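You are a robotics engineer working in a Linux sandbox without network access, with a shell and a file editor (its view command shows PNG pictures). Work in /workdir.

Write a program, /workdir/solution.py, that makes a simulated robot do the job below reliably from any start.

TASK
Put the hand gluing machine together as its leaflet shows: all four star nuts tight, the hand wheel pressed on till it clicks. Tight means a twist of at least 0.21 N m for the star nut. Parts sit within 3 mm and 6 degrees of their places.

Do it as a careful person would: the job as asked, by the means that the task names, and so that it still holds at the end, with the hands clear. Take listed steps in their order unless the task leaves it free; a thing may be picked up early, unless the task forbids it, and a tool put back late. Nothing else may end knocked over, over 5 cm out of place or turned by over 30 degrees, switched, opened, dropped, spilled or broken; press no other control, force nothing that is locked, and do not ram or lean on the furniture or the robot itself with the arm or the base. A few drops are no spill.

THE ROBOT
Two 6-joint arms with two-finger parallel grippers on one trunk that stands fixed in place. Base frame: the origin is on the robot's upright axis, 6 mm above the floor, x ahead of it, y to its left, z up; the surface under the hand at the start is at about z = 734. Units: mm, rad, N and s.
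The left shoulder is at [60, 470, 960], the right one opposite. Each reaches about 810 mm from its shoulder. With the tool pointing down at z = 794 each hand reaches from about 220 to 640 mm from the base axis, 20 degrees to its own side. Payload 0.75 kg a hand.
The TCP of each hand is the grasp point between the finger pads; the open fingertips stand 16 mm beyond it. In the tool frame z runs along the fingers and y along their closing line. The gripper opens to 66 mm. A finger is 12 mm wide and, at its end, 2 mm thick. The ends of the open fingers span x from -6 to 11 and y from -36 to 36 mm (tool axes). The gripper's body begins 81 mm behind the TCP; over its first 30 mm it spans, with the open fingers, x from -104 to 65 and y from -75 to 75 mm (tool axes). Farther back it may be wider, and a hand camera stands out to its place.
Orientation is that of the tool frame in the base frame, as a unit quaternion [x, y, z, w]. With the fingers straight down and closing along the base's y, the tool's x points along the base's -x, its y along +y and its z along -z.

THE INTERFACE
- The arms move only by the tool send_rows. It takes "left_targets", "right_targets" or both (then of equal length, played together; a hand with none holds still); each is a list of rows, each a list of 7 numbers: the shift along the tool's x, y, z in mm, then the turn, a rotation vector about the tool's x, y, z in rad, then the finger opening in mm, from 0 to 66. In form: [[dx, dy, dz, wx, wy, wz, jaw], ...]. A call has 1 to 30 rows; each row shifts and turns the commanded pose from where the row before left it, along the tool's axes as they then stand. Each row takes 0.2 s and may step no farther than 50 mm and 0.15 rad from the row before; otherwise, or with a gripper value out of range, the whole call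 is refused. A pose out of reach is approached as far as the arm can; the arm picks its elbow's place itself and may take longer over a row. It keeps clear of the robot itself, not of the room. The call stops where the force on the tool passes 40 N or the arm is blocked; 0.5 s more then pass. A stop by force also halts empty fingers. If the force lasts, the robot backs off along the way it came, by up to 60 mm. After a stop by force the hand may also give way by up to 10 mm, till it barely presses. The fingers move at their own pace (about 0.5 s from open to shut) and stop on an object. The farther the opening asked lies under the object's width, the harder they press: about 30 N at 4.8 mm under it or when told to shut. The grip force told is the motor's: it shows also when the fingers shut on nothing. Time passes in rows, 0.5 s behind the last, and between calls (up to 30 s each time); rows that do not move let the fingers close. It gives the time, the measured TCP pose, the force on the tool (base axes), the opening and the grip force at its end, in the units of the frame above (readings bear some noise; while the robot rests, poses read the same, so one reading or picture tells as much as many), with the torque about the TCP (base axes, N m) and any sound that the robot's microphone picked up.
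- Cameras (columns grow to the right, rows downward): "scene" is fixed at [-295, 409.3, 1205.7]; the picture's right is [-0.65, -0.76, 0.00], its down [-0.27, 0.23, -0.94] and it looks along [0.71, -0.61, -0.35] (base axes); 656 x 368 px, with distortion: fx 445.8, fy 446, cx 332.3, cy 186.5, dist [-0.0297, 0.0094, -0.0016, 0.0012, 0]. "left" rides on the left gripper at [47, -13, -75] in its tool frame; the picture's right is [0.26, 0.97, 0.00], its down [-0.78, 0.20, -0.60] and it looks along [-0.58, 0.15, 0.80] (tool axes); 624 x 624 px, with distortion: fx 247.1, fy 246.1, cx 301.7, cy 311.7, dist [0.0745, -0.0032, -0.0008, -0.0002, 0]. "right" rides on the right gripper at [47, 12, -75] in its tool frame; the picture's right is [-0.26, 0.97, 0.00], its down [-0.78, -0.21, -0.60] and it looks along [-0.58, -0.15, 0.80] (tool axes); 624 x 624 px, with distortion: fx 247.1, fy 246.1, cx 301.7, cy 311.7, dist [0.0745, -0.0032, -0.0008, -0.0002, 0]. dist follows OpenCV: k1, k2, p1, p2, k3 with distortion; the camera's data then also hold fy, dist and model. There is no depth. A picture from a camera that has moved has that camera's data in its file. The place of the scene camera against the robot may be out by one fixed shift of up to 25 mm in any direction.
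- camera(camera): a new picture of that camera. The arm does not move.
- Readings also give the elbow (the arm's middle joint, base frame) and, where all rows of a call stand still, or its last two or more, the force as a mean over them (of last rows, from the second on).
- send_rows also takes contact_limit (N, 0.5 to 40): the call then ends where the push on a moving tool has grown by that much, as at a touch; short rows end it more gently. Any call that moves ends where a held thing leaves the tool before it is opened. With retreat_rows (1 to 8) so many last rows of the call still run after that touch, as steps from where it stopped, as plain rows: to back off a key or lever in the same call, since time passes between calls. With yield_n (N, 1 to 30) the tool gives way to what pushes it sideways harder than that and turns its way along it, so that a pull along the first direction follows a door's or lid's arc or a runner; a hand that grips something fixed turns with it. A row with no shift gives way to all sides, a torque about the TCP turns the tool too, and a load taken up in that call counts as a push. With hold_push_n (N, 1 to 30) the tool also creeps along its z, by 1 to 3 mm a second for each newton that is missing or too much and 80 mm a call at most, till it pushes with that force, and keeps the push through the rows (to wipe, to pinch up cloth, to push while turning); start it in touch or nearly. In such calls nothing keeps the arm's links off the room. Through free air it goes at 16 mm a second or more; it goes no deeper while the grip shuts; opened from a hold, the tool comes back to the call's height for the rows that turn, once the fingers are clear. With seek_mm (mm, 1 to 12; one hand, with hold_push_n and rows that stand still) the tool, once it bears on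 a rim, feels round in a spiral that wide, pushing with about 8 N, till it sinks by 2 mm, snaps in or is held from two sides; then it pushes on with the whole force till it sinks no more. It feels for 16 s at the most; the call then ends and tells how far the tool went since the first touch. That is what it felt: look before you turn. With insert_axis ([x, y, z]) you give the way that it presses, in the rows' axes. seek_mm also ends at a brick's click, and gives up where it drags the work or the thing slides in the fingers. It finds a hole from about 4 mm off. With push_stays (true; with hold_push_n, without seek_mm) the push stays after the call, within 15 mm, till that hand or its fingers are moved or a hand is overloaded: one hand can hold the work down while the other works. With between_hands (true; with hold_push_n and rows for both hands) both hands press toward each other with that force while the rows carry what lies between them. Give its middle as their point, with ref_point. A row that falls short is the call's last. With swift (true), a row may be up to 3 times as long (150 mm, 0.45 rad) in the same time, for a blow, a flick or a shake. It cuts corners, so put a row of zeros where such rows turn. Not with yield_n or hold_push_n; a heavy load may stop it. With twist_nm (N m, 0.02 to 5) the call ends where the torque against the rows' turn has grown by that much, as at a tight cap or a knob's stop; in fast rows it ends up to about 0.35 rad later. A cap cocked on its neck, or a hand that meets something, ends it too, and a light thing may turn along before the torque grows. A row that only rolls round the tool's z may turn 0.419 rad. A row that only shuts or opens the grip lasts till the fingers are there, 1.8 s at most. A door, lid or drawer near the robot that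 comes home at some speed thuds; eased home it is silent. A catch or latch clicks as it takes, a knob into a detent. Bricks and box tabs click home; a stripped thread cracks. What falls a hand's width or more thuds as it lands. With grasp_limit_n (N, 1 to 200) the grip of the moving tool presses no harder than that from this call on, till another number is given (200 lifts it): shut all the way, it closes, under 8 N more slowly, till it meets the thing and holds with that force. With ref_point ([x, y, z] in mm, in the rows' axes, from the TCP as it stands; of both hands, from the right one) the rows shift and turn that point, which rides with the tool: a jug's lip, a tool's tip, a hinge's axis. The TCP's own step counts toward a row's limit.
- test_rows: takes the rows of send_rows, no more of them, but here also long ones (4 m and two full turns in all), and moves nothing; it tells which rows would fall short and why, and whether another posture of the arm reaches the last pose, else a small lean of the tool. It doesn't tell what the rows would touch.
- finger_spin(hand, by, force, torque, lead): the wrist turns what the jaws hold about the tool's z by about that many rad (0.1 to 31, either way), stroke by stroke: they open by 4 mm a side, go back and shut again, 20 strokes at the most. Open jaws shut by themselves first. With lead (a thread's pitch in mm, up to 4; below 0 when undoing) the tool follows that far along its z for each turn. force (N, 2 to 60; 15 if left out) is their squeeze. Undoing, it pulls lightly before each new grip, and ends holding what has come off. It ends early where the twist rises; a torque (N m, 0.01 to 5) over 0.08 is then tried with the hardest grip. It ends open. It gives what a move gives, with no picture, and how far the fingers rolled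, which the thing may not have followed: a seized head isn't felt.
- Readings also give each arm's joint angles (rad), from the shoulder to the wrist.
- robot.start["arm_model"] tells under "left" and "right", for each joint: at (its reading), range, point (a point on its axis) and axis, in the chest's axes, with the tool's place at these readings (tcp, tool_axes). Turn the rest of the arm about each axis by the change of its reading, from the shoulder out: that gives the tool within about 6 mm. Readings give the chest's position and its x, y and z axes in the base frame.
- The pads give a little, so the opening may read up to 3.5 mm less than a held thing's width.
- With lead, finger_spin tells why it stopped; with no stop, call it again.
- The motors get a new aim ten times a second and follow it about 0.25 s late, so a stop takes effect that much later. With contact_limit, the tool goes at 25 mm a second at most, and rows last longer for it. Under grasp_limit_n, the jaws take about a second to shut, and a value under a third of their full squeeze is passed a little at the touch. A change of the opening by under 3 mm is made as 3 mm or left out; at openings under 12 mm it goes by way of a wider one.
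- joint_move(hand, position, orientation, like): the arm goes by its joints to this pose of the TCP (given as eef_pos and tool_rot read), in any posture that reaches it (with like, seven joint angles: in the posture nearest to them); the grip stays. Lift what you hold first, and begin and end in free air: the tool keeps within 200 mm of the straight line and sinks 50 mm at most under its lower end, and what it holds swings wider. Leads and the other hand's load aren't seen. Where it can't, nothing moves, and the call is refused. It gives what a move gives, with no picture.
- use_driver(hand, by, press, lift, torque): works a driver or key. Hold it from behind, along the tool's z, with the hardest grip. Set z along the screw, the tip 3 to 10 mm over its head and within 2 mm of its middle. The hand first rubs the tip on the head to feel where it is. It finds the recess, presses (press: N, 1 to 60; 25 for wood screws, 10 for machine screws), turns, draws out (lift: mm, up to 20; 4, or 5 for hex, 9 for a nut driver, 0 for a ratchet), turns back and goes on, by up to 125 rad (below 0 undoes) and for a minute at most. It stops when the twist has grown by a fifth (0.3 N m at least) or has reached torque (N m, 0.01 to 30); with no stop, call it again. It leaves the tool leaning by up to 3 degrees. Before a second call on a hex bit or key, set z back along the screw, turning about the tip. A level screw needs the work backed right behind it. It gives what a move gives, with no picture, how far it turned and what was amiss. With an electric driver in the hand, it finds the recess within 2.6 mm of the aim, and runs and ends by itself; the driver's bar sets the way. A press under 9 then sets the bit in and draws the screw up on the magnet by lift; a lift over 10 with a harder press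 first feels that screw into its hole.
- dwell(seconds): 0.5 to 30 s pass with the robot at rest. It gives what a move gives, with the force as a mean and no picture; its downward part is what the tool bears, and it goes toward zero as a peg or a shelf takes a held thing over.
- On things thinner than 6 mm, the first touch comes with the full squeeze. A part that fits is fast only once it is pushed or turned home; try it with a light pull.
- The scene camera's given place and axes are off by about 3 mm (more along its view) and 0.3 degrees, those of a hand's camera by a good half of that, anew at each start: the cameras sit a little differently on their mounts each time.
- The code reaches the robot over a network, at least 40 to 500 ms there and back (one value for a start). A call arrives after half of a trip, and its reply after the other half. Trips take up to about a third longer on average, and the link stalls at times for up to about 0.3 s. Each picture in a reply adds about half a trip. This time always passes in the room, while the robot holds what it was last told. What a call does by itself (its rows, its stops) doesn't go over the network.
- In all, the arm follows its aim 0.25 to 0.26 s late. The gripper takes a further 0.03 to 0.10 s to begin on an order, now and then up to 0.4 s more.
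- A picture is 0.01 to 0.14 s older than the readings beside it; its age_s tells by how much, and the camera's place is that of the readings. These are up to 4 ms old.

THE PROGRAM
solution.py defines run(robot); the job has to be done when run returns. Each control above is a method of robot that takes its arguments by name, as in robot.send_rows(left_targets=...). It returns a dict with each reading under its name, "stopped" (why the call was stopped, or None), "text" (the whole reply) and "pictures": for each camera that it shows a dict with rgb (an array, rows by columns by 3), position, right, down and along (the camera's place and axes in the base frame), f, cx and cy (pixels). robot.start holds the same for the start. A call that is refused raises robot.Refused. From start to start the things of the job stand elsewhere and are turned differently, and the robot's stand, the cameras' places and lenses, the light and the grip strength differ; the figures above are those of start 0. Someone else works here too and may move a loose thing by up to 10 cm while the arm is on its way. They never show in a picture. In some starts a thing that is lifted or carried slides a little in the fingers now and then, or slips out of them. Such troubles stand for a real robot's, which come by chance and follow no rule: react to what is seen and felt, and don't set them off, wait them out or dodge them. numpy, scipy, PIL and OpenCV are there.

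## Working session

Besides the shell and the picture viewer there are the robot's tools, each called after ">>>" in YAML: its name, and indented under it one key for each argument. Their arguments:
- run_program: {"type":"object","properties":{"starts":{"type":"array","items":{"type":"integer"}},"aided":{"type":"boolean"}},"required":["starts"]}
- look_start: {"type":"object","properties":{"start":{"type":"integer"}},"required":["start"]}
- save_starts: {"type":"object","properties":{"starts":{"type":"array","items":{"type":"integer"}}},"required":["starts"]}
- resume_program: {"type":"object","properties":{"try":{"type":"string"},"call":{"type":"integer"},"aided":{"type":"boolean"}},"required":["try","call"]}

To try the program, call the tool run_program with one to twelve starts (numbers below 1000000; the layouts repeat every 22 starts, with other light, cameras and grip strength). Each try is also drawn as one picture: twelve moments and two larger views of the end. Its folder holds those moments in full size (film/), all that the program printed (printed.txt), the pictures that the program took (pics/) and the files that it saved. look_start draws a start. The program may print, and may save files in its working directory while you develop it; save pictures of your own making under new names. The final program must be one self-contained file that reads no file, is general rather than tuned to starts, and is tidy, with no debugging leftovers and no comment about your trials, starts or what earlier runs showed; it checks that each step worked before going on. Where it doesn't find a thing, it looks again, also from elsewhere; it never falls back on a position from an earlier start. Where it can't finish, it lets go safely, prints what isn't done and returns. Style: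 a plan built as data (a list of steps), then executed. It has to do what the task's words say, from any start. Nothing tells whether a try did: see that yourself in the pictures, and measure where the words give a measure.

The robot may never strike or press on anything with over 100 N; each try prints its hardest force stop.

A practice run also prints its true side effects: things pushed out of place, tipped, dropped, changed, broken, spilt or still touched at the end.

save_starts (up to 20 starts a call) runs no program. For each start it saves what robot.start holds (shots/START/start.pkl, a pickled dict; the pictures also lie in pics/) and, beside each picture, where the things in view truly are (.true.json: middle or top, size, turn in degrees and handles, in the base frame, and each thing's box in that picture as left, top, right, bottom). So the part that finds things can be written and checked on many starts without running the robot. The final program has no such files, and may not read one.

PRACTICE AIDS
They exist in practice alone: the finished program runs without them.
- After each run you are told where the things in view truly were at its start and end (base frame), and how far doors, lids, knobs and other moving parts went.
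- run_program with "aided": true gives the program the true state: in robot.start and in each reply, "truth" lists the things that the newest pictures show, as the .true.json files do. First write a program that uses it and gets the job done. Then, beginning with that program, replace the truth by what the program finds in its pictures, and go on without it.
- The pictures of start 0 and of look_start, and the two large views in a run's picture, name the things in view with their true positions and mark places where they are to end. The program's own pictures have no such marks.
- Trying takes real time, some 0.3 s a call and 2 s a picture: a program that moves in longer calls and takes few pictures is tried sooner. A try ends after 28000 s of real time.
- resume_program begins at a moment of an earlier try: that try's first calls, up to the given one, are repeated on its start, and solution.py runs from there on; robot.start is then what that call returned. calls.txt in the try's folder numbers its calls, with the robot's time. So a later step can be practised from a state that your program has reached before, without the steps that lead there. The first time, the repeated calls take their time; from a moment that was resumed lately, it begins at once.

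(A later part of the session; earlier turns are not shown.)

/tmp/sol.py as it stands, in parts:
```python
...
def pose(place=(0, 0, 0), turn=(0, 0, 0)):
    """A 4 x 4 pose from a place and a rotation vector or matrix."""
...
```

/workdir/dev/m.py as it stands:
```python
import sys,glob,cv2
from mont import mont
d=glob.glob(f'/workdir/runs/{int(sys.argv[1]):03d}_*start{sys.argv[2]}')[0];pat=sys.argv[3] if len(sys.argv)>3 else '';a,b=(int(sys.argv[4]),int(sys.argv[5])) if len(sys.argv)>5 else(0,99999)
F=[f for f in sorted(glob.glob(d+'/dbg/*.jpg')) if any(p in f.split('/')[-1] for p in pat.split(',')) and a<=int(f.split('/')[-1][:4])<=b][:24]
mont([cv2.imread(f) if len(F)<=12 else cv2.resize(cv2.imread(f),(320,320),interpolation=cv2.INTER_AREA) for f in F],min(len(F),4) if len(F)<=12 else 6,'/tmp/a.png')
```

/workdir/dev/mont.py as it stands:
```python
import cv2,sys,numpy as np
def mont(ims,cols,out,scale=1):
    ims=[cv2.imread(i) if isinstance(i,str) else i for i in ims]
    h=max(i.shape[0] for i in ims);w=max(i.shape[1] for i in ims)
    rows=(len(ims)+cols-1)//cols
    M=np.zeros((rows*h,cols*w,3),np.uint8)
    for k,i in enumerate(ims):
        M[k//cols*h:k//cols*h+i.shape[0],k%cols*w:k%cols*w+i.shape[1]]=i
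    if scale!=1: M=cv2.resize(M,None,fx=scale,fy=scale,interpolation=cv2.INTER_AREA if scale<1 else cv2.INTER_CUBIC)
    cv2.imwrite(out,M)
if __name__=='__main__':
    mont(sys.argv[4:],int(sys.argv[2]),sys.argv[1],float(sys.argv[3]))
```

View /tmp/a.png

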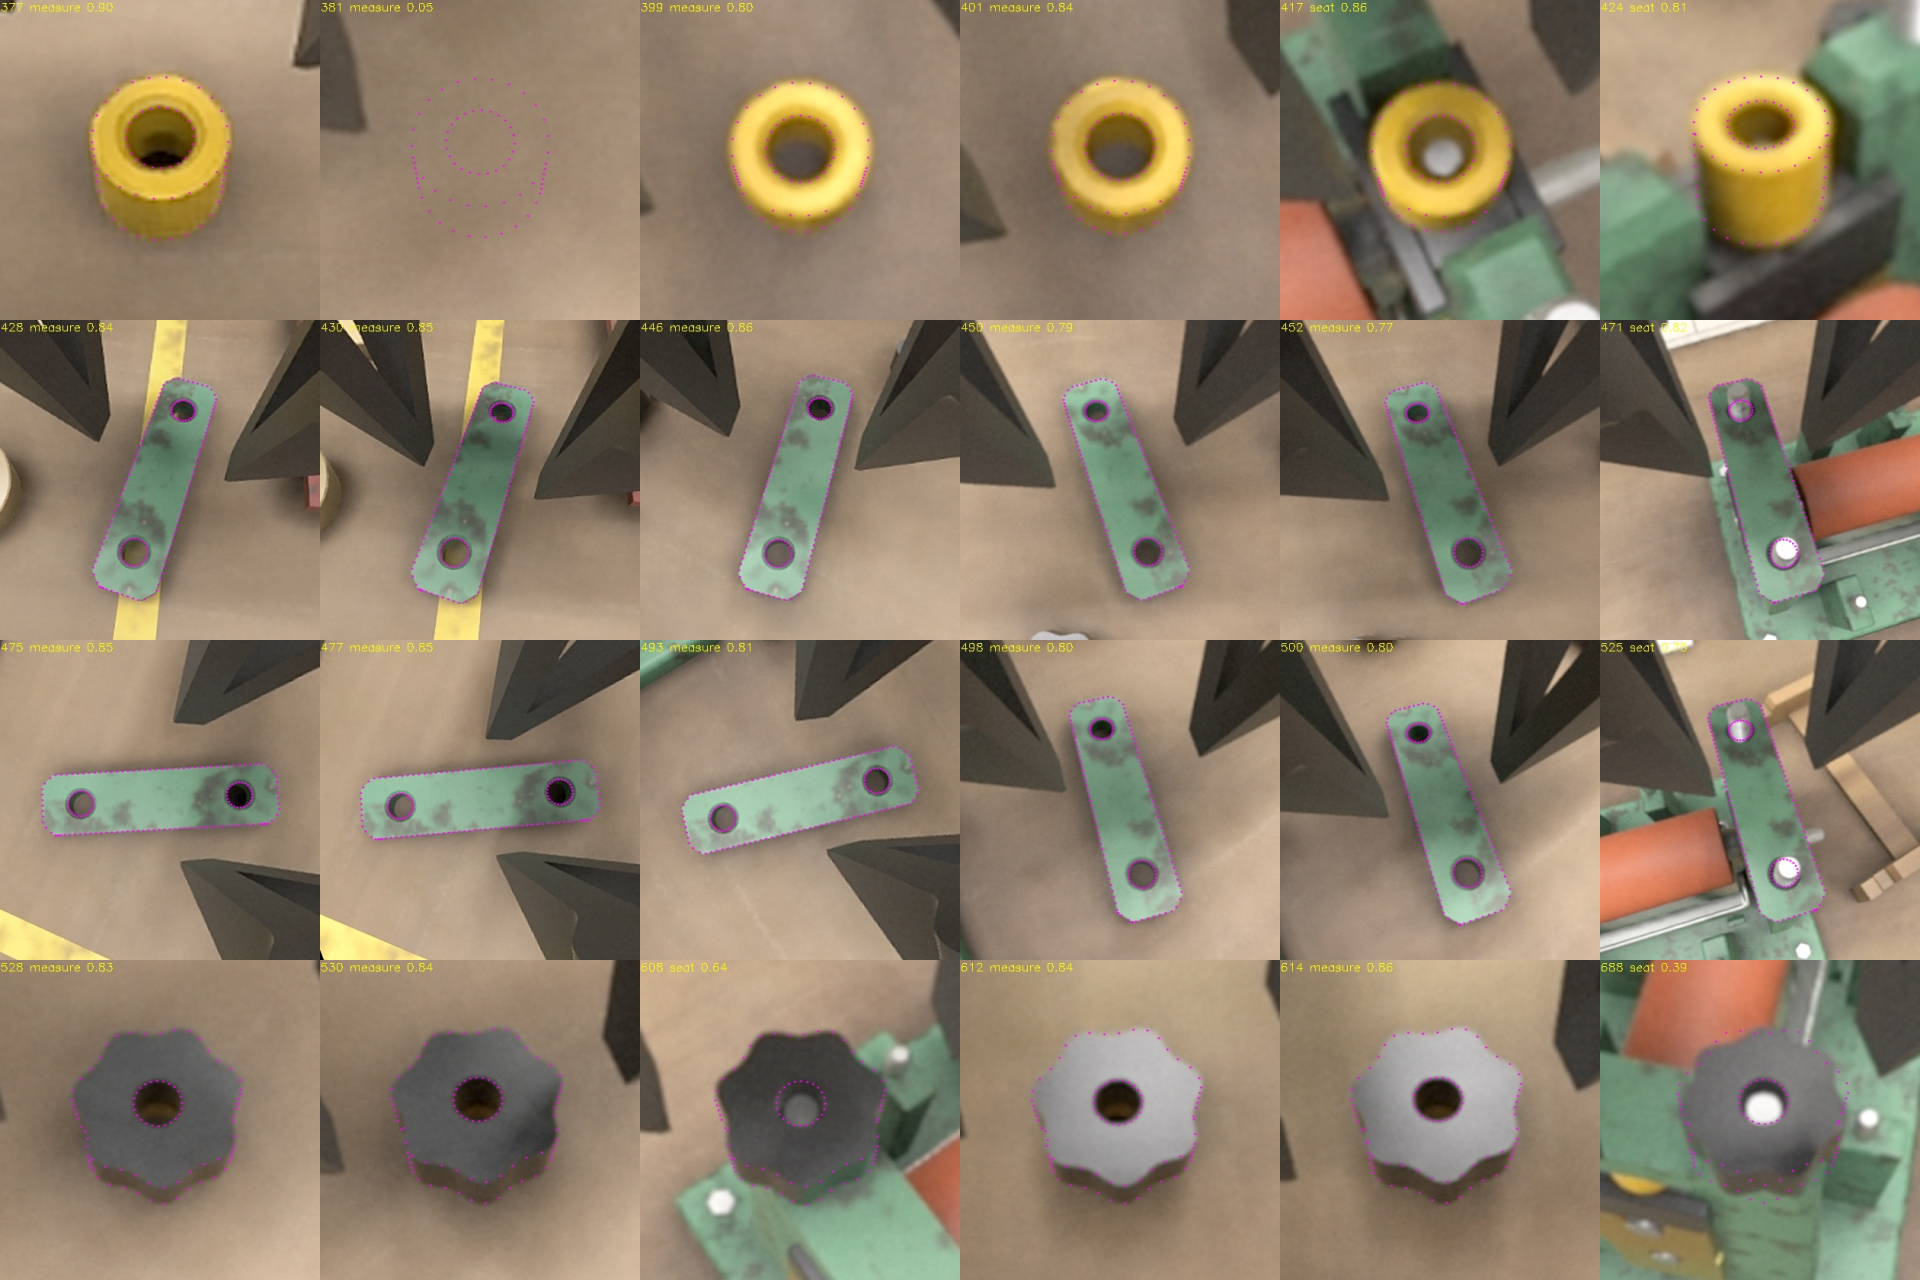

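>>> run_program:
  starts: [3,4,5,6,7,8,9,10]
  aided: true

```text
start 3: the program ran to its end; ended at 485 s after 293 calls; force stops 0; side effects: hg frame is still touched; picture: runs/022_start3/film.png
truly, at the start (base frame, mm): small glue trough middle [255.0, -189.0, 764.0], turned -92.0 degrees; steel glue roller middle [434.0, -316.0, 773.0], turned 77.0 degrees; rubber top roller middle [405.0, -383.0, 773.0], turned 77.0 degrees; bearing block middle [486.0, 6.0, 766.0], turned -95.0 degrees; bearing block middle [551.0, 5.0, 766.0], turned -103.0 degrees; pressure pad middle [371.0, 107.0, 759.0], turned -159.0 degrees; rubber spring middle [612.0, 140.0, 754.0], turned 83.0 degrees; bridge bar middle [543.0, 143.0, 751.0], turned 135.0 degrees; bearing block middle [469.0, 74.0, 766.0], turned -111.0 degrees; bearing block middle [609.0, 40.0, 766.0], turned -95.0 degrees; pressure pad middle [598.0, -31.0, 759.0], turned -102.0 degrees; rubber spring middle [546.0, -34.0, 754.0], turned -119.0 degrees; bridge bar middle [456.0, 241.0, 751.0], turned -100.0 degrees; feed plate middle [428.0, 172.0, 767.0], turned -2.0 degrees; stripper comb middle [444.0, -486.0, 767.0], turned 0.0 degrees; star nut middle [418.0, 3.0, 755.0], turned 67.0 degrees
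truly, at the end (base frame, mm): small glue trough middle [438.0, -161.0, 776.0], turned 79.0 degrees; steel glue roller middle [437.0, -176.0, 805.0], turned 170.0 degrees; rubber top roller middle [405.0, -383.0, 773.0], turned 77.0 degrees; bearing block middle [424.0, -244.0, 792.0], turned 79.0 degrees; bearing block middle [455.0, -78.0, 833.0], turned -101.0 degrees; pressure pad middle [371.0, 107.0, 759.0], turned -159.0 degrees; rubber spring middle [612.0, 140.0, 754.0], turned 83.0 degrees; bridge bar middle [543.0, 143.0, 751.0], turned 135.0 degrees; bearing block middle [455.0, -79.0, 792.0], turned -101.0 degrees; bearing block middle [609.0, 40.0, 766.0], turned -95.0 degrees; pressure pad middle [598.0, -31.0, 759.0], turned -102.0 degrees; rubber spring middle [546.0, -34.0, 754.0], turned -119.0 degrees; bridge bar middle [456.0, 241.0, 751.0], turned -100.0 degrees; feed plate middle [428.0, 172.0, 767.0], turned -2.0 degrees; stripper comb middle [444.0, -486.0, 767.0], turned 0.0 degrees; star nut middle [418.0, 3.0, 755.0], turned 67.0 degrees
bearing block high in the left slot: the left arm does not reach
bearing block high in the left slot: the left arm was stopped: stopped in row 1 (left hand): the held thing left the tool; the commanded pose is now the measured one
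bearing block high in the left slot: the bearing block stuck on its way in
bearing block high in the left slot: the left arm was stopped: stopped in row 6 (left hand): the arm was blocked; the commanded pose is now the measured one
bearing block high in the left slot: there is no place to set the bearing block down
bearing block high in the left slot: there is no place to set the bearing block down
bearing block high in the left slot: there is no place to set the bearing block down
bearing block high in the left slot: there is no place to set the bearing block down
Stopping: too many tries
Not done: bearing block high in the left slot
Not done: bearing block high in the right slot
Not done: rubber roller in the upper blocks
Not done: pressure pad in the left slot
Not done: pressure pad in the right slot
Not done: rubber spring on the left pad
Not done: rubber spring on the right pad
Not done: bridge bar on the left studs
Not done: bridge bar on the right studs
Not done: star nut tight on the rear left stud
Not done: star nut tight on the front left stud
Not done: star nut tight on the rear right stud
Not done: star nut tight on the front right stud
Not done: stripper comb on the rear pins
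Not done: feed plate on the front pins
Not done: hand wheel clicked onto the shaft

start 4: the program ran to its end; ended at 2014 s after 1070 calls; force stops 1, the hardest at 54 N; side effects: none; picture: runs/022_start4/film.png
truly, at the start (base frame, mm): small glue trough middle [300.0, -214.0, 757.0], turned -89.0 degrees; steel glue roller middle [545.0, -394.0, 766.0], turned 86.0 degrees; rubber top roller middle [527.0, -464.0, 766.0], turned 86.0 degrees; bearing block middle [442.0, -73.0, 759.0], turned -66.0 degrees; bearing block middle [514.0, -90.0, 759.0], turned -125.0 degrees; pressure pad middle [583.0, -247.0, 752.0], turned 168.0 degrees; rubber spring middle [391.0, -124.0, 747.0], turned 161.0 degrees; bridge bar middle [597.0, 20.0, 744.0], turned -110.0 degrees; bearing block middle [461.0, 39.0, 759.0], turned -114.0 degrees; bearing block middle [636.0, -71.0, 759.0], turned -99.0 degrees; pressure pad middle [340.0, 44.0, 752.0], turned -33.0 degrees; rubber spring middle [567.0, -104.0, 747.0], turned -11.0 degrees; bridge bar middle [596.0, 135.0, 744.0], turned 36.0 degrees; feed plate middle [455.0, 113.0, 760.0], turned -8.0 degrees; stripper comb middle [445.0, -537.0, 760.0], turned -13.0 degrees; star nut middle [311.0, -96.0, 748.0], turned -77.0 degrees
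truly, at the end (base frame, mm): small glue trough middle [466.0, -221.0, 769.0], turned 79.0 degrees; steel glue roller middle [463.0, -234.0, 798.0], turned -11.0 degrees; rubber top roller middle [466.0, -221.0, 838.0], turned -11.0 degrees; bearing block middle [482.0, -138.0, 826.0], turned 79.0 degrees; pressure pad middle [450.0, -303.0, 859.0], turned -101.0 degrees; rubber spring middle [482.0, -137.0, 872.0], turned 133.0 degrees; bridge bar middle [450.0, -302.0, 886.0], turned 79.0 degrees; bearing block middle [482.0, -138.0, 785.0], turned -101.0 degrees; bearing block middle [450.0, -303.0, 826.0], turned 79.0 degrees; pressure pad middle [483.0, -138.0, 859.0], turned -101.0 degrees; rubber spring middle [449.0, -303.0, 872.0], turned -123.0 degrees; bridge bar middle [483.0, -138.0, 886.0], turned -101.0 degrees; feed plate middle [455.0, 113.0, 760.0], turned -8.0 degrees; stripper comb middle [445.0, -537.0, 760.0], turned -13.0 degrees; star nut middle [511.0, -144.0, 900.0], turned -167.0 degrees; star nut middle [447.0, 182.0, 748.0], turned -52.0 degrees
bearing block low in the left slot: the bearing block is not where it was
rubber spring on the left pad: the rubber spring stuck on its way in
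rubber spring on the right pad: there is no place to set the rubber spring down
rubber spring on the right pad: there is no place to set the rubber spring down
rubber spring on the right pad: there is no place to set the rubber spring down
rubber spring on the right pad: the right arm was stopped: stopped in row 1 (right hand): the force on the tool passed its limit at 54 N (the readings are from after the stop); the commanded pose is now the measured one
star nut tight on the rear left stud: the right arm was stopped: stopped in row 1 (right hand): the held thing left the tool; the commanded pose is now the measured one
star nut tight on the rear left stud: the star nut is not where it was
star nut tight on the rear left stud: the right arm was stopped: stopped in row 5 (right hand): the held thing left the tool; the commanded pose is now the measured one
star nut tight on the rear left stud: the star nut was not found
star nut tight on the rear left stud: the star nut stuck on its way in
star nut tight on the rear left stud: the star nut was missed by the fingers
star nut tight on the rear left stud: there is no free way for the arm
star nut tight on the rear left stud: there is no free way for the arm
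Stopping: too many tries
Not done: star nut tight on the rear left stud
Not done: star nut tight on the front left stud
Not done: star nut tight on the rear right stud
Not done: star nut tight on the front right stud
Not done: stripper comb on the rear pins
Not done: feed plate on the front pins
Not done: hand wheel clicked onto the shaft

start 5: the program ran to its end; ended at 972 s after 583 calls; force stops 0; side effects: none; picture: runs/022_start5/film.png
truly, at the start (base frame, mm): small glue trough middle [283.0, -199.0, 757.0], turned -83.0 degrees; steel glue roller middle [471.0, -377.0, 766.0], turned 88.0 degrees; rubber top roller middle [455.0, -449.0, 766.0], turned 88.0 degrees; bearing block middle [452.0, -42.0, 759.0], turned -93.0 degrees; bearing block middle [577.0, -44.0, 759.0], turned -70.0 degrees; pressure pad middle [377.0, -65.0, 753.0], turned -164.0 degrees; rubber spring middle [405.0, -6.0, 747.0], turned -67.0 degrees; bridge bar middle [618.0, 208.0, 744.0], turned -71.0 degrees; bearing block middle [424.0, 46.0, 759.0], turned -68.0 degrees; bearing block middle [516.0, -74.0, 759.0], turned -71.0 degrees; pressure pad middle [585.0, -130.0, 753.0], turned -166.0 degrees; rubber spring middle [537.0, 15.0, 747.0], turned 56.0 degrees; bridge bar middle [542.0, 97.0, 744.0], turned 126.0 degrees; feed plate middle [350.0, 111.0, 760.0], turned -1.0 degrees; stripper comb middle [480.0, -553.0, 760.0], turned -1.0 degrees; star nut middle [268.0, -45.0, 748.0], turned -114.0 degrees
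truly, at the end (base frame, mm): 
bridge bar on the left studs: the right arm was stopped: stopped in row 6 (right hand): the held thing left the tool; the commanded pose is now the measured one
bridge bar on the right studs: no way was found to move the part
bridge bar on the right studs: no way was found to move the part
bridge bar on the right studs: no way was found to move the part
bridge bar on the right studs: no way was found to move the part
bridge bar on the right studs: no way was found to move the part
bridge bar on the right studs: no way was found to move the part
bridge bar on the right studs: no way was found to move the part
bridge bar on the right studs: no way was found to move the part
Stopping: too many tries
Not done: bridge bar on the right studs
Not done: star nut tight on the rear left stud
Not done: star nut tight on the front left stud
Not done: star nut tight on the rear right stud
Not done: star nut tight on the front right stud
Not done: stripper comb on the rear pins
Not done: feed plate on the front pins
Not done: hand wheel clicked onto the shaft

start 6: the program ran to its end; ended at 2141 s after 1024 calls; force stops 1, the hardest at 40 N; side effects: none; picture: runs/022_start6/film.png
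truly, at the start (base frame, mm): small glue trough middle [336.0, -130.0, 761.0], turned -88.0 degrees; steel glue roller middle [593.0, -270.0, 770.0], turned 82.0 degrees; rubber top roller middle [571.0, -340.0, 770.0], turned 82.0 degrees; bearing block middle [481.0, 55.0, 763.0], turned -80.0 degrees; bearing block middle [605.0, 68.0, 763.0], turned -109.0 degrees; pressure pad middle [575.0, -107.0, 757.0], turned -108.0 degrees; rubber spring middle [428.0, 176.0, 751.0], turned 24.0 degrees; bridge bar middle [528.0, 201.0, 748.0], turned -94.0 degrees; bearing block middle [496.0, 134.0, 763.0], turned -102.0 degrees; bearing block middle [439.0, 10.0, 763.0], turned -91.0 degrees; pressure pad middle [537.0, 66.0, 757.0], turned 2.0 degrees; rubber spring middle [405.0, 112.0, 751.0], turned 34.0 degrees; bridge bar middle [624.0, 309.0, 748.0], turned -169.0 degrees; feed plate middle [300.0, 123.0, 764.0], turned 2.0 degrees; stripper comb middle [475.0, -462.0, 764.0], turned 13.0 degrees; star nut middle [323.0, -9.0, 752.0], turned 136.0 degrees
truly, at the end (base frame, mm): small glue trough middle [467.0, -119.0, 773.0], turned -88.0 degrees; steel glue roller middle [466.0, -132.0, 802.0], turned 2.0 degrees; rubber top roller middle [466.0, -121.0, 843.0], turned 2.0 degrees; bearing block middle [470.0, -204.0, 830.0], turned 92.0 degrees; bearing block middle [463.0, -36.0, 830.0], turned -88.0 degrees; rubber spring middle [428.0, 176.0, 751.0], turned 24.0 degrees; bridge bar middle [528.0, 201.0, 748.0], turned -94.0 degrees; bearing block middle [463.0, -36.0, 789.0], turned -88.0 degrees; bearing block middle [470.0, -204.0, 789.0], turned -88.0 degrees; pressure pad middle [463.0, -36.0, 864.0], turned 92.0 degrees; rubber spring middle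 [405.0, 112.0, 751.0], turned 34.0 degrees; bridge bar middle [624.0, 309.0, 748.0], turned -169.0 degrees; feed plate middle [300.0, 123.0, 764.0], turned 2.0 degrees; stripper comb middle [475.0, -462.0, 764.0], turned 13.0 degrees; star nut middle [323.0, -9.0, 752.0], turned 136.0 degrees; star nut middle [388.0, 59.0, 752.0], turned 9.0 degrees
bearing block high in the left slot: the bearing block stuck on its way in
bearing block high in the left slot: the left arm was stopped: stopped in row 6 (left hand): the force on the tool passed its limit at 40 N (the readings are from after the stop); the commanded pose is now the measured one
bearing block high in the right slot: the bearing block is not where it was
pressure pad in the right slot: the pressure pad is not where it was
pressure pad in the right slot: there is no free way for the arm
pressure pad in the right slot: the pressure pad is not where it was
pressure pad in the right slot: the pressure pad is not where it was
pressure pad in the right slot: the pressure pad was not found
pressure pad in the right slot: the pressure pad is not where it was
pressure pad in the right slot: the pressure pad is not where it was
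pressure pad in the right slot: the pressure pad is not where it was
Stopping: too many tries
Not done: pressure pad in the right slot
Not done: rubber spring on the left pad
Not done: rubber spring on the right pad
Not done: bridge bar on the left studs
Not done: bridge bar on the right studs
Not done: star nut tight on the rear left stud
Not done: star nut tight on the front left stud
Not done: star nut tight on the rear right stud
Not done: star nut tight on the front right stud
Not done: stripper comb on the rear pins
Not done: feed plate on the front pins
Not done: hand wheel clicked onto the shaft

start 7: the program ran to its end; ended at 1975 s after 1063 calls; force stops 0; side effects: none; picture: runs/022_start7/film.png
truly, at the start (base frame, mm): small glue trough middle [279.0, -157.0, 752.0], turned -68.0 degrees; steel glue roller middle [516.0, -272.0, 761.0], turned 102.0 degrees; rubber top roller middle [518.0, -345.0, 761.0], turned 102.0 degrees; bearing block middle [409.0, 28.0, 755.0], turned -89.0 degrees; bearing block middle [483.0, 25.0, 755.0], turned -64.0 degrees; pressure pad middle [453.0, 251.0, 748.0], turned 87.0 degrees; rubber spring middle [369.0, 199.0, 742.0], turned -86.0 degrees; bridge bar middle [534.0, -119.0, 739.0], turned -61.0 degrees; bearing block middle [396.0, 119.0, 755.0], turned -75.0 degrees; bearing block middle [408.0, -15.0, 755.0], turned -89.0 degrees; pressure pad middle [322.0, -11.0, 748.0], turned 3.0 degrees; rubber spring middle [557.0, -65.0, 742.0], turned -176.0 degrees; bridge bar middle [326.0, 240.0, 739.0], turned 90.0 degrees; feed plate middle [264.0, 98.0, 755.0], turned 35.0 degrees; stripper comb middle [514.0, -459.0, 755.0], turned 4.0 degrees; star nut middle [242.0,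 -30.0, 743.0], turned -55.0 degrees
truly, at the end (base frame, mm): small glue trough middle [411.0, -150.0, 764.0], turned -83.0 degrees; steel glue roller middle [413.0, -160.0, 793.0], turned 7.0 degrees; rubber top roller middle [411.0, -151.0, 834.0], turned 7.0 degrees; bearing block middle [401.0, -65.0, 821.0], turned -83.0 degrees; bearing block middle [401.0, -65.0, 781.0], turned -83.0 degrees; pressure pad middle [422.0, -232.0, 855.0], turned 97.0 degrees; rubber spring middle [422.0, -232.0, 868.0], turned -8.0 degrees; bridge bar middle [401.0, -64.0, 881.0], turned 97.0 degrees; bearing block middle [422.0, -233.0, 781.0], turned -83.0 degrees; bearing block middle [422.0, -233.0, 821.0], turned -83.0 degrees; pressure pad middle [401.0, -66.0, 855.0], turned 97.0 degrees; bridge bar middle [422.0, -232.0, 881.0], turned 97.0 degrees; feed plate middle [363.0, -154.0, 816.0], turned -83.0 degrees; stripper comb middle [460.0, -142.0, 816.0], turned 97.0 degrees; star nut middle [372.0, -69.0, 895.0], turned -167.0 degrees; star nut middle [393.0, -236.0, 895.0], turned 148.0 degrees
star nut tight on the front right stud: the star nut is not where it was
The machine is put together.

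start 8: the program ran to its end; ended at 2375 s after 1067 calls; force stops 0; side effects: none; picture: runs/022_start8/film.png
truly, at the start (base frame, mm): small glue trough middle [324.0, -280.0, 749.0], turned -98.0 degrees; steel glue roller middle [524.0, -401.0, 758.0], turned 92.0 degrees; rubber top roller middle [514.0, -474.0, 758.0], turned 92.0 degrees; bearing block middle [469.0, -60.0, 752.0], turned -81.0 degrees; bearing block middle [631.0, -111.0, 752.0], turned -123.0 degrees; pressure pad middle [475.0, -111.0, 745.0], turned 74.0 degrees; rubber spring middle [548.0, -339.0, 739.0], turned -108.0 degrees; bridge bar middle [561.0, 112.0, 736.0], turned -150.0 degrees; bearing block middle [444.0, -12.0, 752.0], turned -97.0 degrees; bearing block middle [562.0, -38.0, 752.0], turned -123.0 degrees; pressure pad middle [296.0, -86.0, 745.0], turned 122.0 degrees; rubber spring middle [577.0, -128.0, 739.0], turned -130.0 degrees; bridge bar middle [457.0, 155.0, 736.0], turned 88.0 degrees; feed plate middle [411.0, 78.0, 752.0], turned -10.0 degrees; stripper comb middle [428.0, -577.0, 752.0], turned 2.0 degrees; star nut middle [318.0, 9.0, 740.0], turned 75.0 degrees
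truly, at the end (base frame, mm): small glue trough middle [452.0, -242.0, 761.0], turned -94.0 degrees; steel glue roller middle [453.0, -252.0, 790.0], turned -3.0 degrees; rubber top roller middle [453.0, -242.0, 831.0], turned -4.0 degrees; bearing block middle [448.0, -325.0, 778.0], turned 87.0 degrees; bearing block middle [448.0, -325.0, 818.0], turned 86.0 degrees; pressure pad middle [447.0, -325.0, 852.0], turned 86.0 degrees; rubber spring middle [458.0, -157.0, 865.0], turned -88.0 degrees; bridge bar middle [448.0, -325.0, 878.0], turned 86.0 degrees; bearing block middle [458.0, -157.0, 778.0], turned -94.0 degrees; bearing block middle [459.0, -157.0, 818.0], turned 86.0 degrees; pressure pad middle [458.0, -157.0, 852.0], turned 86.0 degrees; rubber spring middle [447.0, -325.0, 865.0], turned 176.0 degrees; bridge bar middle [459.0, -157.0, 878.0], turned 86.0 degrees; feed plate middle [404.0, -238.0, 813.0], turned -94.0 degrees; star nut middle [487.0, -159.0, 892.0], turned 19.0 degrees; star nut middle [419.0, -323.0, 892.0], turned 34.0 degrees
pressure pad in the right slot: the right arm was stopped: stopped in row 10 (right hand): the held thing left the tool; the commanded pose is now the measured one
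pressure pad in the right slot: the pressure pad is not where it was
The machine is put together.

start 9: the program ran to its end; ended at 2150 s after 1201 calls; force stops 4, the hardest at 46 N; side effects: hg wheel is still touched; picture: runs/022_start9/film.png
truly, at the start (base frame, mm): small glue trough middle [259.0, -263.0, 756.0], turned -97.0 degrees; steel glue roller middle [493.0, -347.0, 765.0], turned 79.0 degrees; rubber top roller middle [467.0, -416.0, 765.0], turned 79.0 degrees; bearing block middle [470.0, -56.0, 758.0], turned -89.0 degrees; bearing block middle [529.0, -23.0, 758.0], turned -82.0 degrees; pressure pad middle [266.0, -15.0, 752.0], turned -73.0 degrees; rubber spring middle [325.0, -62.0, 746.0], turned 119.0 degrees; bridge bar middle [590.0, 143.0, 743.0], turned 108.0 degrees; bearing block middle [477.0, 18.0, 758.0], turned -93.0 degrees; bearing block middle [536.0, 42.0, 758.0], turned -91.0 degrees; pressure pad middle [465.0, 94.0, 752.0], turned -113.0 degrees; rubber spring middle [592.0, -73.0, 746.0], turned -27.0 degrees; bridge bar middle [597.0, 52.0, 743.0], turned -170.0 degrees; feed plate middle [288.0, 115.0, 759.0], turned -24.0 degrees; stripper comb middle [494.0, -534.0, 759.0], turned 10.0 degrees; star nut middle [246.0, -123.0, 747.0], turned 84.0 degrees
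truly, at the end (base frame, mm): small glue trough middle [415.0, -189.0, 768.0], turned -96.0 degrees; steel glue roller middle [413.0, -203.0, 797.0], turned -6.0 degrees; rubber top roller middle [414.0, -191.0, 838.0], turned -6.0 degrees; bearing block middle [405.0, -273.0, 825.0], turned 84.0 degrees; bearing block middle [406.0, -273.0, 784.0], turned 84.0 degrees; pressure pad middle [423.0, -106.0, 859.0], turned 84.0 degrees; rubber spring middle [424.0, -105.0, 871.0], turned 101.0 degrees; bridge bar middle [424.0, -106.0, 885.0], turned -96.0 degrees; bearing block middle [423.0, -105.0, 784.0], turned -96.0 degrees; bearing block middle [423.0, -106.0, 825.0], turned -96.0 degrees; pressure pad middle [405.0, -273.0, 859.0], turned 84.0 degrees; rubber spring middle [405.0, -273.0, 871.0], turned -77.0 degrees; bridge bar middle [406.0, -272.0, 885.0], turned 84.0 degrees; feed plate middle [367.0, -184.0, 820.0], turned -96.0 degrees; stripper comb middle [462.0, -194.0, 820.0], turned 84.0 degrees; star nut middle [452.0, -109.0, 899.0], turned -14.0 degrees
bearing block high in the left slot: the bearing block stuck on its way in
hand wheel clicked onto the shaft: the hand wheel stuck on its way in
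hand wheel clicked onto the shaft: the hand wheel stuck on its way in
hand wheel clicked onto the shaft: the hand wheel is not where it was
hand wheel clicked onto the shaft: the hand wheel did not click
hand wheel clicked onto the shaft: there is no place to set the hand wheel down
hand wheel clicked onto the shaft: there is no place to set the hand wheel down
hand wheel clicked onto the shaft: there is no place to set the hand wheel down
hand wheel clicked onto the shaft: there is no place to set the hand wheel down
Stopping: too many tries
Not done: hand wheel clicked onto the shaft

start 10: the program ran to its end; ended at 2305 s after 1166 calls; force stops 0; side effects: none; picture: runs/022_start10/film.png
truly, at the start (base frame, mm): small glue trough middle [282.0, -334.0, 759.0], turned -76.0 degrees; steel glue roller middle [561.0, -521.0, 768.0], turned 79.0 degrees; rubber top roller middle [534.0, -590.0, 768.0], turned 79.0 degrees; bearing block middle [417.0, -187.0, 762.0], turned -62.0 degrees; bearing block middle [551.0, -318.0, 762.0], turned -114.0 degrees; pressure pad middle [532.0, -213.0, 755.0], turned -28.0 degrees; rubber spring middle [241.0, -111.0, 749.0], turned 110.0 degrees; bridge bar middle [512.0, -75.0, 746.0], turned -98.0 degrees; bearing block middle [398.0, -242.0, 762.0], turned -92.0 degrees; bearing block middle [508.0, -137.0, 762.0], turned -119.0 degrees; pressure pad middle [477.0, -215.0, 755.0], turned -81.0 degrees; rubber spring middle [405.0, 28.0, 749.0], turned -26.0 degrees; bridge bar middle [505.0, 8.0, 746.0], turned 39.0 degrees; feed plate middle [358.0, -58.0, 762.0], turned -5.0 degrees; stripper comb middle [487.0, -704.0, 762.0], turned -5.0 degrees; star nut middle [325.0, -141.0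, 750.0], turned -171.0 degrees
truly, at the end (base frame, mm): small glue trough middle [436.0, -364.0, 771.0], turned 91.0 degrees; steel glue roller middle [436.0, -376.0, 800.0], turned 1.0 degrees; rubber top roller middle [435.0, -364.0, 841.0], turned 1.0 degrees; bearing block middle [434.0, -280.0, 828.0], turned -90.0 degrees; bearing block middle [437.0, -448.0, 788.0], turned -89.0 degrees; pressure pad middle [434.0, -280.0, 862.0], turned -89.0 degrees; rubber spring middle [433.0, -280.0, 875.0], turned -58.0 degrees; bridge bar middle [435.0, -280.0, 888.0], turned -89.0 degrees; bearing block middle [437.0, -448.0, 828.0], turned -88.0 degrees; bearing block middle [434.0, -280.0, 788.0], turned 91.0 degrees; pressure pad middle [437.0, -448.0, 862.0], turned -89.0 degrees; rubber spring middle [436.0, -448.0, 875.0], turned 123.0 degrees; bridge bar middle [438.0, -448.0, 888.0], turned -89.0 degrees; feed plate middle [387.0, -365.0, 823.0], turned -89.0 degrees; stripper comb middle [483.0, -364.0, 823.0], turned 91.0 degrees; star nut middle [405.0, -281.0, 902.0], turned -19.0 degrees
bearing block high in the right slot: the right arm was stopped: stopped in row 16 (right hand): the held thing left the tool; the commanded pose is now the measured one
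bridge bar on the right studs: no way was found to move the part
The machine is put together.
```

```bash
cd /workdir/runs; awk 'NR%14==0' /tmp/mon.txt; cat > ../dev/l.sh <<'E'
# l.sh run start from to [pattern] [width]
awk -v a=$3 -v b=$4 '$1>=a && $1<=b' /workdir/runs/$(printf %03d $1)_*start$2/log.txt | grep -E "${5:-.}" | sed 's/; the commanded pose.*measured one//; s/  */ /g; s/\[ /[/g; s/ \]/]/g' | cut -c1-${6:-150}
E
chmod +x ../dev/l.sh; ../dev/l.sh 22 3 0 999 "MOVE|TROUBLE|STOP|WIDE|SEAT"
```

```text
02:17:34 1434 1.17 241/7.4 180/8.0 179/8.7
02:24:35 1296 0.25 242/5.7 182/6.3 180/5.5
02:31:35 1202 0.08 242/4.7 186/5.2 182/8.2
02:38:35 1188 0.37 242/3.6 186/5.6 182/9.5
02:45:35 621 0.00 180/2.9 175/3.2 26/0.4
 52 MOVE bearing block low in the left slot left cost 4.6 drop 40.0 [-17.1 0. 27.3 61.6 -0. -169.1] t 41.9
 90 SEAT bearing block [1. -0.8 -1.8 -0.8 -0.6 -0.1] 0.75
 90 MOVE bearing block None left cost 4.8 drop 0 [0. 12.2 38.8 -15.7 15.7 89.] t 172.6
 113 MOVE bearing block low in the right slot right cost 1.9 drop 50.0 [3.5 0. 31.5 0. 0. 0.] t 123.8
 144 SEAT bearing block [0.4 -1. 0.6 -1.1 -0.1 0.9] 0.72
 144 MOVE trough between its locators right cost 2.9 drop 0.0 [28.5 20.4 39.2 15.7 -15.7 89.] t 260.5
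 176 SEAT trough [0.2 -1.1 -0.3 0.9 0.2 -0.8] 0.87
 176 MOVE steel roller in the lower blocks right cost 3.9 drop 6.0 [0. -8.5 13. -0. -0. -90.] t 304.4
 186 WIDE 0.64 0.64
 201 SEAT steel roller [0.3 -0. 0.8 -0.7 0. -0.] 0.71
 203 MOVE bearing block high in the left slot left cost 4.4 drop 6.666666666666667 [-17.1 0. 27.3 61.6 -0. -169.1] t 213.3
 215 WIDE 0.17 0.23
 215 TROUBLE the left arm does not reach
 216 STOP stopped in row 1 (left hand): the held thing left the tool [0.3, 0.7, 0.4] 0.0 [539.4 18.8 807.4]
 216 TROUBLE the left arm was stopped: stopped in row 1 (left hand): the held thing left the tool
 235 MOVE bearing block high in the left slot left cost 4.4 drop 6.666666666666667 [-13.4 0. 33.7 0. -40. 0.] t 405.8
 247 WIDE 0.35 0.53
 279 TROUBLE the bearing block stuck on its way in
 281 WIDE 0.73 0.85
 282 STOP stopped in row 6 (left hand): the arm was blocked [-9.1, 6.8, 13.2] 2.6 [444.1 -69. 911.]
 282 TROUBLE the left arm was stopped: stopped in row 6 (left hand): the arm was blocked
 284 WIDE 0.34 0.56
 284 TROUBLE there is no place to set the bearing block down
 286 WIDE 0.48 0.60
 286 TROUBLE there is no place to set the bearing block down
 288 WIDE 0.62 0.65
 288 TROUBLE there is no place to set the bearing block down
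 290 WIDE 0.65 0.66
 290 TROUBLE there is no place to set the bearing block down
```

```bash
cd /workdir/dev && rm -f /tmp/a.png; python m.py 22 3 inhand,frame,measure 203 292; ./l.sh 22 3 203 283 . 130 | grep -v "guess\|settle" | head -90
```

```text
 203 > 3 [-1.7 0.3 -1.4 2.5 2.8 4.2] F [2.1 -0.8 1.5] w 48.5 
 203 MOVE bearing block high in the left slot left cost 4.4 drop 6.666666666666667 [-17.1 0. 27.3 61.6 -0. -169.1] t 213.3
 205 > 24 [-1.5 0.6 3.2 11.1 11.7 3.7] F [-5.6 5.7 1.6] w 40.3 
 206 > 5 [0. -1.8 1.4 2.4 -3.6 -11.7] F [1.3 -1.7 2.9] w 40.3 
 207 measure bearing block [0.4 -0.1 0.3 -0. -0.1 -0.2] 0.77
 208 > 4 [0.7 -0.6 1.2 -2.3 -6.4 7.7] F [1.1 -2.4 1.6] w 40.3 
 209 measure bearing block [-0.1 -0.2 0.1 -0.4 0. -0.] 0.79
 210 > 6 [-0.8 -0.1 -2. 6.6 6.4 -0.1] F [-5.7 6.1 2.1] w 40.3 
 211 > 1 [-0.6 0.1 -1.7 -2.3 2.1 -3.6] F [-5.5 6. 2.5] w 40.3 
 212 > 1 [0.5 0.3 -0.5 -5.9 -3.4 3.8] F [-5.6 7.3 1.8] w 40.3 
 213 gripped 22.9 22.8 [-0.1 -0. 0.8 0.4 -0. -0.3]
 214 > 6 [-0.1 0.9 -2.2 -0.2 -1.1 1.1] F [6.1 -8.5 -3.1] w 23.3 
 215 WIDE 0.17 0.23
 215 in hand [8.3 -0.2 4.1 0.1 16.9 0.2] 0.24
 215 TROUBLE the left arm does not reach
 216 STOP stopped in row 1 (left hand): the held thing left the tool [0.3, 0.7, 0.4] 0.0 [539.4 18.8 807.4]
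 216 TROUBLE the left arm was stopped: stopped in row 1 (left hand): the held thing left the tool
 219 > 6 [1.2 -0. 7.2 1.5 -6.5 0.3] F [-1. 1. -4.1] w 11.1 
 221 > 14 [-3.6 1.7 -15.9 18.8 21.3 -5.9] F [6.5 -3.2 -1.9] w 11.1 
 222 > 5 [0.5 0.1 1.4 2.1 1.8 -2.7] F [0.7 0.4 1.6] w 11.1 
 225 > 20 [2.2 2.5 -1.1 -3.8 -3.3 2.7] F [-7.3 6.7 0.] w 65.5 
 226 > 3 [-2.1 -0.1 0.6 3.4 -0.2 -0.7] F [1.6 -1.3 1.9] w 65.5 
 228 > 10 [0.5 -0.8 -0.1 -1.5 1.5 4.4] F [4.7 -4.3 -3.6] w 65.5 
 231 > 23 [-0.5 -0.6 -1.5 3.6 -2.2 -4.6] F [-5.7 3.3 0.3] w 65.5 
 232 > 5 [-0. 0.5 1.8 2.2 -2.9 2.8] F [3. -1. 1.5] w 65.5 
 234 > 8 [2.9 0.2 -2.6 -5. 6.4 3.1] F [0.2 0.8 -2.9] w 65.5 
 235 SNAP
 235 MOVE bearing block high in the left slot left cost 4.4 drop 6.666666666666667 [-13.4 0. 33.7 0. -40. 0.] t 405.8
 236 > 22 [-3.9 -0.1 0.1 1.8 5.7 -1.4] F [7.1 -4.2 -1.6] w 40.7 
 237 > 3 [0.2 -0. 2.4 -2.3 -6.5 -7.6] F [1.6 -1.7 1.7] w 40.7 
 238 measure bearing block [1.4 -1.6 -0.7 0.1 0.1 0.1] 0.71
 239 > 4 [1.8 0.8 0.2 2.1 -3.7 4.4] F [-2.4 0.5 1.6] w 40.7 
 240 measure bearing block [-0.5 0.7 1. -0.2 -0.2 0.1] 0.69
 241 > 1 [-0.3 -0.2 -0.6 1.5 -1.8 0.8] F [-5.9 4. 1.9] w 40.7 
 242 > 5 [-1.2 -0. 1.7 -5. 1.9 2.9] F [1.9 -0.8 1.3] w 40.7 
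 243 > 1 [-1.1 0.4 -2.4 4. 4.2 -4.6] F [0. 1.2 2.3] w 40.7 
 244 > 1 [-0.3 -0.4 -0.5 2. -2.3 -1.4] F [-5.9 3.3 2.4] w 40.7 
 245 gripped 22.9 22.8 [0.2 -0.4 0.6 0.1 -0.1 0.2]
 246 > 6 [0.7 0.4 -9.1 10. 8.2 2.7] F [-0.5 0. -6.1] w 22.6 
 247 WIDE 0.35 0.53
 247 in hand [11.1 0.5 3.6 -0.5 11.5 -1.1] 0.53
 248 > 12 [3.4 -3.2 5.8 -20.5 -12.7 3.1] F [-2.1 5.6 -6.9] w 22.6 
 249 > 11 [-0.6 1.8 -8.6 13.2 4. 3.5] F [1.1 -2.3 0.7] w 22.6 
 250 in hand [1.1 0.1 2.1 0.2 0.4 -0.4] 0.51
 250 frame [0.2 -0.2 0.9 0.2 -0.1 -0.1] 0.70
 251 > 3 [-0.6 -0.5 -6.8 1.5 5.5 0.1] F [0.4 0.4 -5.] w 22.6 
 252 > 4 [-0.7 1. -3.5 1.5 -3.5 -4.7] F [1.2 -2.7 -0.4] w 22.6 
 253 > 2 [-0.1 0.2 -2.7 -1.9 0.4 -0.7] F [-6. 11.5 -0.3] w 22.6 
 254 in hand [-0.5 -0.1 -1.8 0.2 1.5 -0.2] 0.58
 254 frame [0.2 0.1 -0.3 -0. -0.1 0.] 0.70
 255 > 1 [-0.6 -1. 0.8 -4.8 1.5 1.] F [-6.5 11.8 1.8] w 22.6 
 256 > 1 [0.7 -1.2 1.5 -7.9 -3.6 -0.5] F [-1.6 1.2 1.1] w 22.6 
 257 > 1 [0.6 -1.2 1.5 -6.6 -4.2 -3.1] F [-3.4 4.5 1.4] w 22.6 
 258 > 1 [-1.9 -0.2 -3.3 6.2 2.6 0.3] F [-3.6 4.8 -1.7] w 22.6 
 259 > 1 [-1.5 -0.4 -3.4 2.6 7.4 -2.9] F [-4.2 8.2 -1.7] w 22.6 
 260 > 1 [-0.8 -0.4 -4. 8.2 2.6 2.] F [2.2 -12.3 -3.] w 22.6 
 261 > 4 [1.1 0.4 5.4 -10.8 -13.3 -1.2] F [2.7 -10.1 1.3] w 22.6 
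 261 insert aim 67.0 at 72.7 [1.5 0. 72.7 -0.5 -0.8 -0.2]
 262 > 2 [1. -0.8 6.9 -19.6 -14.5 -2.6] F [5. -12.1 0.8] w 22.6 
 262 insert aim 65.7 at 72.9 [1.4 -0.1 72.9 -1. -0.9 -0.3]
 263 > 2 [2.7 1.8 4.4 -11.4 -13.7 -2.6] F [-5.3 9.7 0.7] w 22.6 
 263 insert aim 65.9 at 70.6 [1.8 0.1 70.6 -0.5 -0.8 -0.3]
 264 > 2 [0.3 0.6 2.5 -11.6 -11.2 3.] F [-0.7 -3.6 1.3] w 22.6 
 264 insert aim 63.6 at 66.3 [2.7 0.5 66.3 -0.6 -0.7 0.]
 265 > 2 [0.8 0.7 2.3 -10.1 -10.3 2.8] F [0.3 -4.2 1.5] w 22.6 
 265 insert aim 59.3 at 61.9 [3.1 0.8 61.9 -0.5 -0.6 0.]
 266 > 3 [1. 0.5 2.2 -10.4 -9.7 1.5] F [1.1 -3.8 1.8] w 22.6 
 266 insert aim 54.9 at 57.3 [3.3 0.7 57.3 -0.5 -0.6 -0.]
 267 > 3 [1.4 0.9 2.9 -12.3 -11.7 -0.7] F [1.1 -4.8 1.] w 22.6 
 267 insert aim 50.3 at 53.4 [3.7 1. 53.4 -0.6 -0.7 -0.2]
 268 > 2 [1.6 0.9 2.8 -12.1 -12.1 -1.5] F [1.2 -4.5 3.2] w 22.6 
 268 insert aim 46.4 at 49.4 [3.8 0.9 49.4 -0.6 -0.7 -0.2]
 269 > 2 [1.8 0.9 2.7 -10.7 -12.5 -4.2] F [1.3 -5.4 2.2] w 22.6 
 269 insert aim 42.4 at 45.4 [4. 1. 45.4 -0.5 -0.7 -0.4]
 270 > 2 [1.9 0.9 2.7 -10.8 -11.8 -4.8] F [1.6 -5.1 1.2] w 22.6 
 270 insert aim 38.4 at 41.2 [4. 1. 41.2 -0.5 -0.7 -0.4]
 271 > 2 [1.8 1. 1.6 -10.3 -10.6 -4.4] F [-0.2 -2.4 0.9] w 22.6 
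 271 insert aim 34.2 at 35.9 [3.9 1. 35.9 -0.5 -0.6 -0.4]
 272 > 4 [1.5 0.6 1. -4.8 -3.3 1.7] F [-2.3 6.6 0.5] w 22.6 
 272 insert aim 19.9 at 21.0 [3.6 1.2 21. -0.2 -0.2 0.1]
 273 > 5 [1.5 0.5 6.6 -2.4 -8.1 0.3] F [-2.9 6.5 5.] w 22.6 
 273 insert aim 5.0 at 11.9 [3.7 1.2 11.8 -0.1 -0.5 0.]
 274 > 3 [5.5 -0.7 7.1 -3.5 -9.5 -1.1] F [11.7 -18.7 -2.5] w 22.6 
 274 insert aim 4.9 at 12.3 [3.7 1.5 12.3 -0.1 -0.6 0.]
 275 > 4 [3.4 3. 6.1 -1.3 -9.2 9.5] F [-5.2 8.9 5.2] w 22.6 
 275 insert aim 5.3 at 11.8 [4.2 1.1 11.8 -0. -0.6 0.5]
 276 > 4 [1.9 -1.9 6.9 -4. -8.9 0.3] F [7.9 -14.9 -2.3] w 22.6 
 276 insert aim 4.8 at 12.1 [3.7 1.3 12.1 -0.1 -0.6 0.1]
 277 > 3 [6.6 1.7 6.5 -6.3 -12.6 3.] F [4.5 1.3 2.6] w 22.6 
 277 insert aim 5.1 at 12.0 [3.6 1.3 12. -0.2 -0.8 0.2]
```

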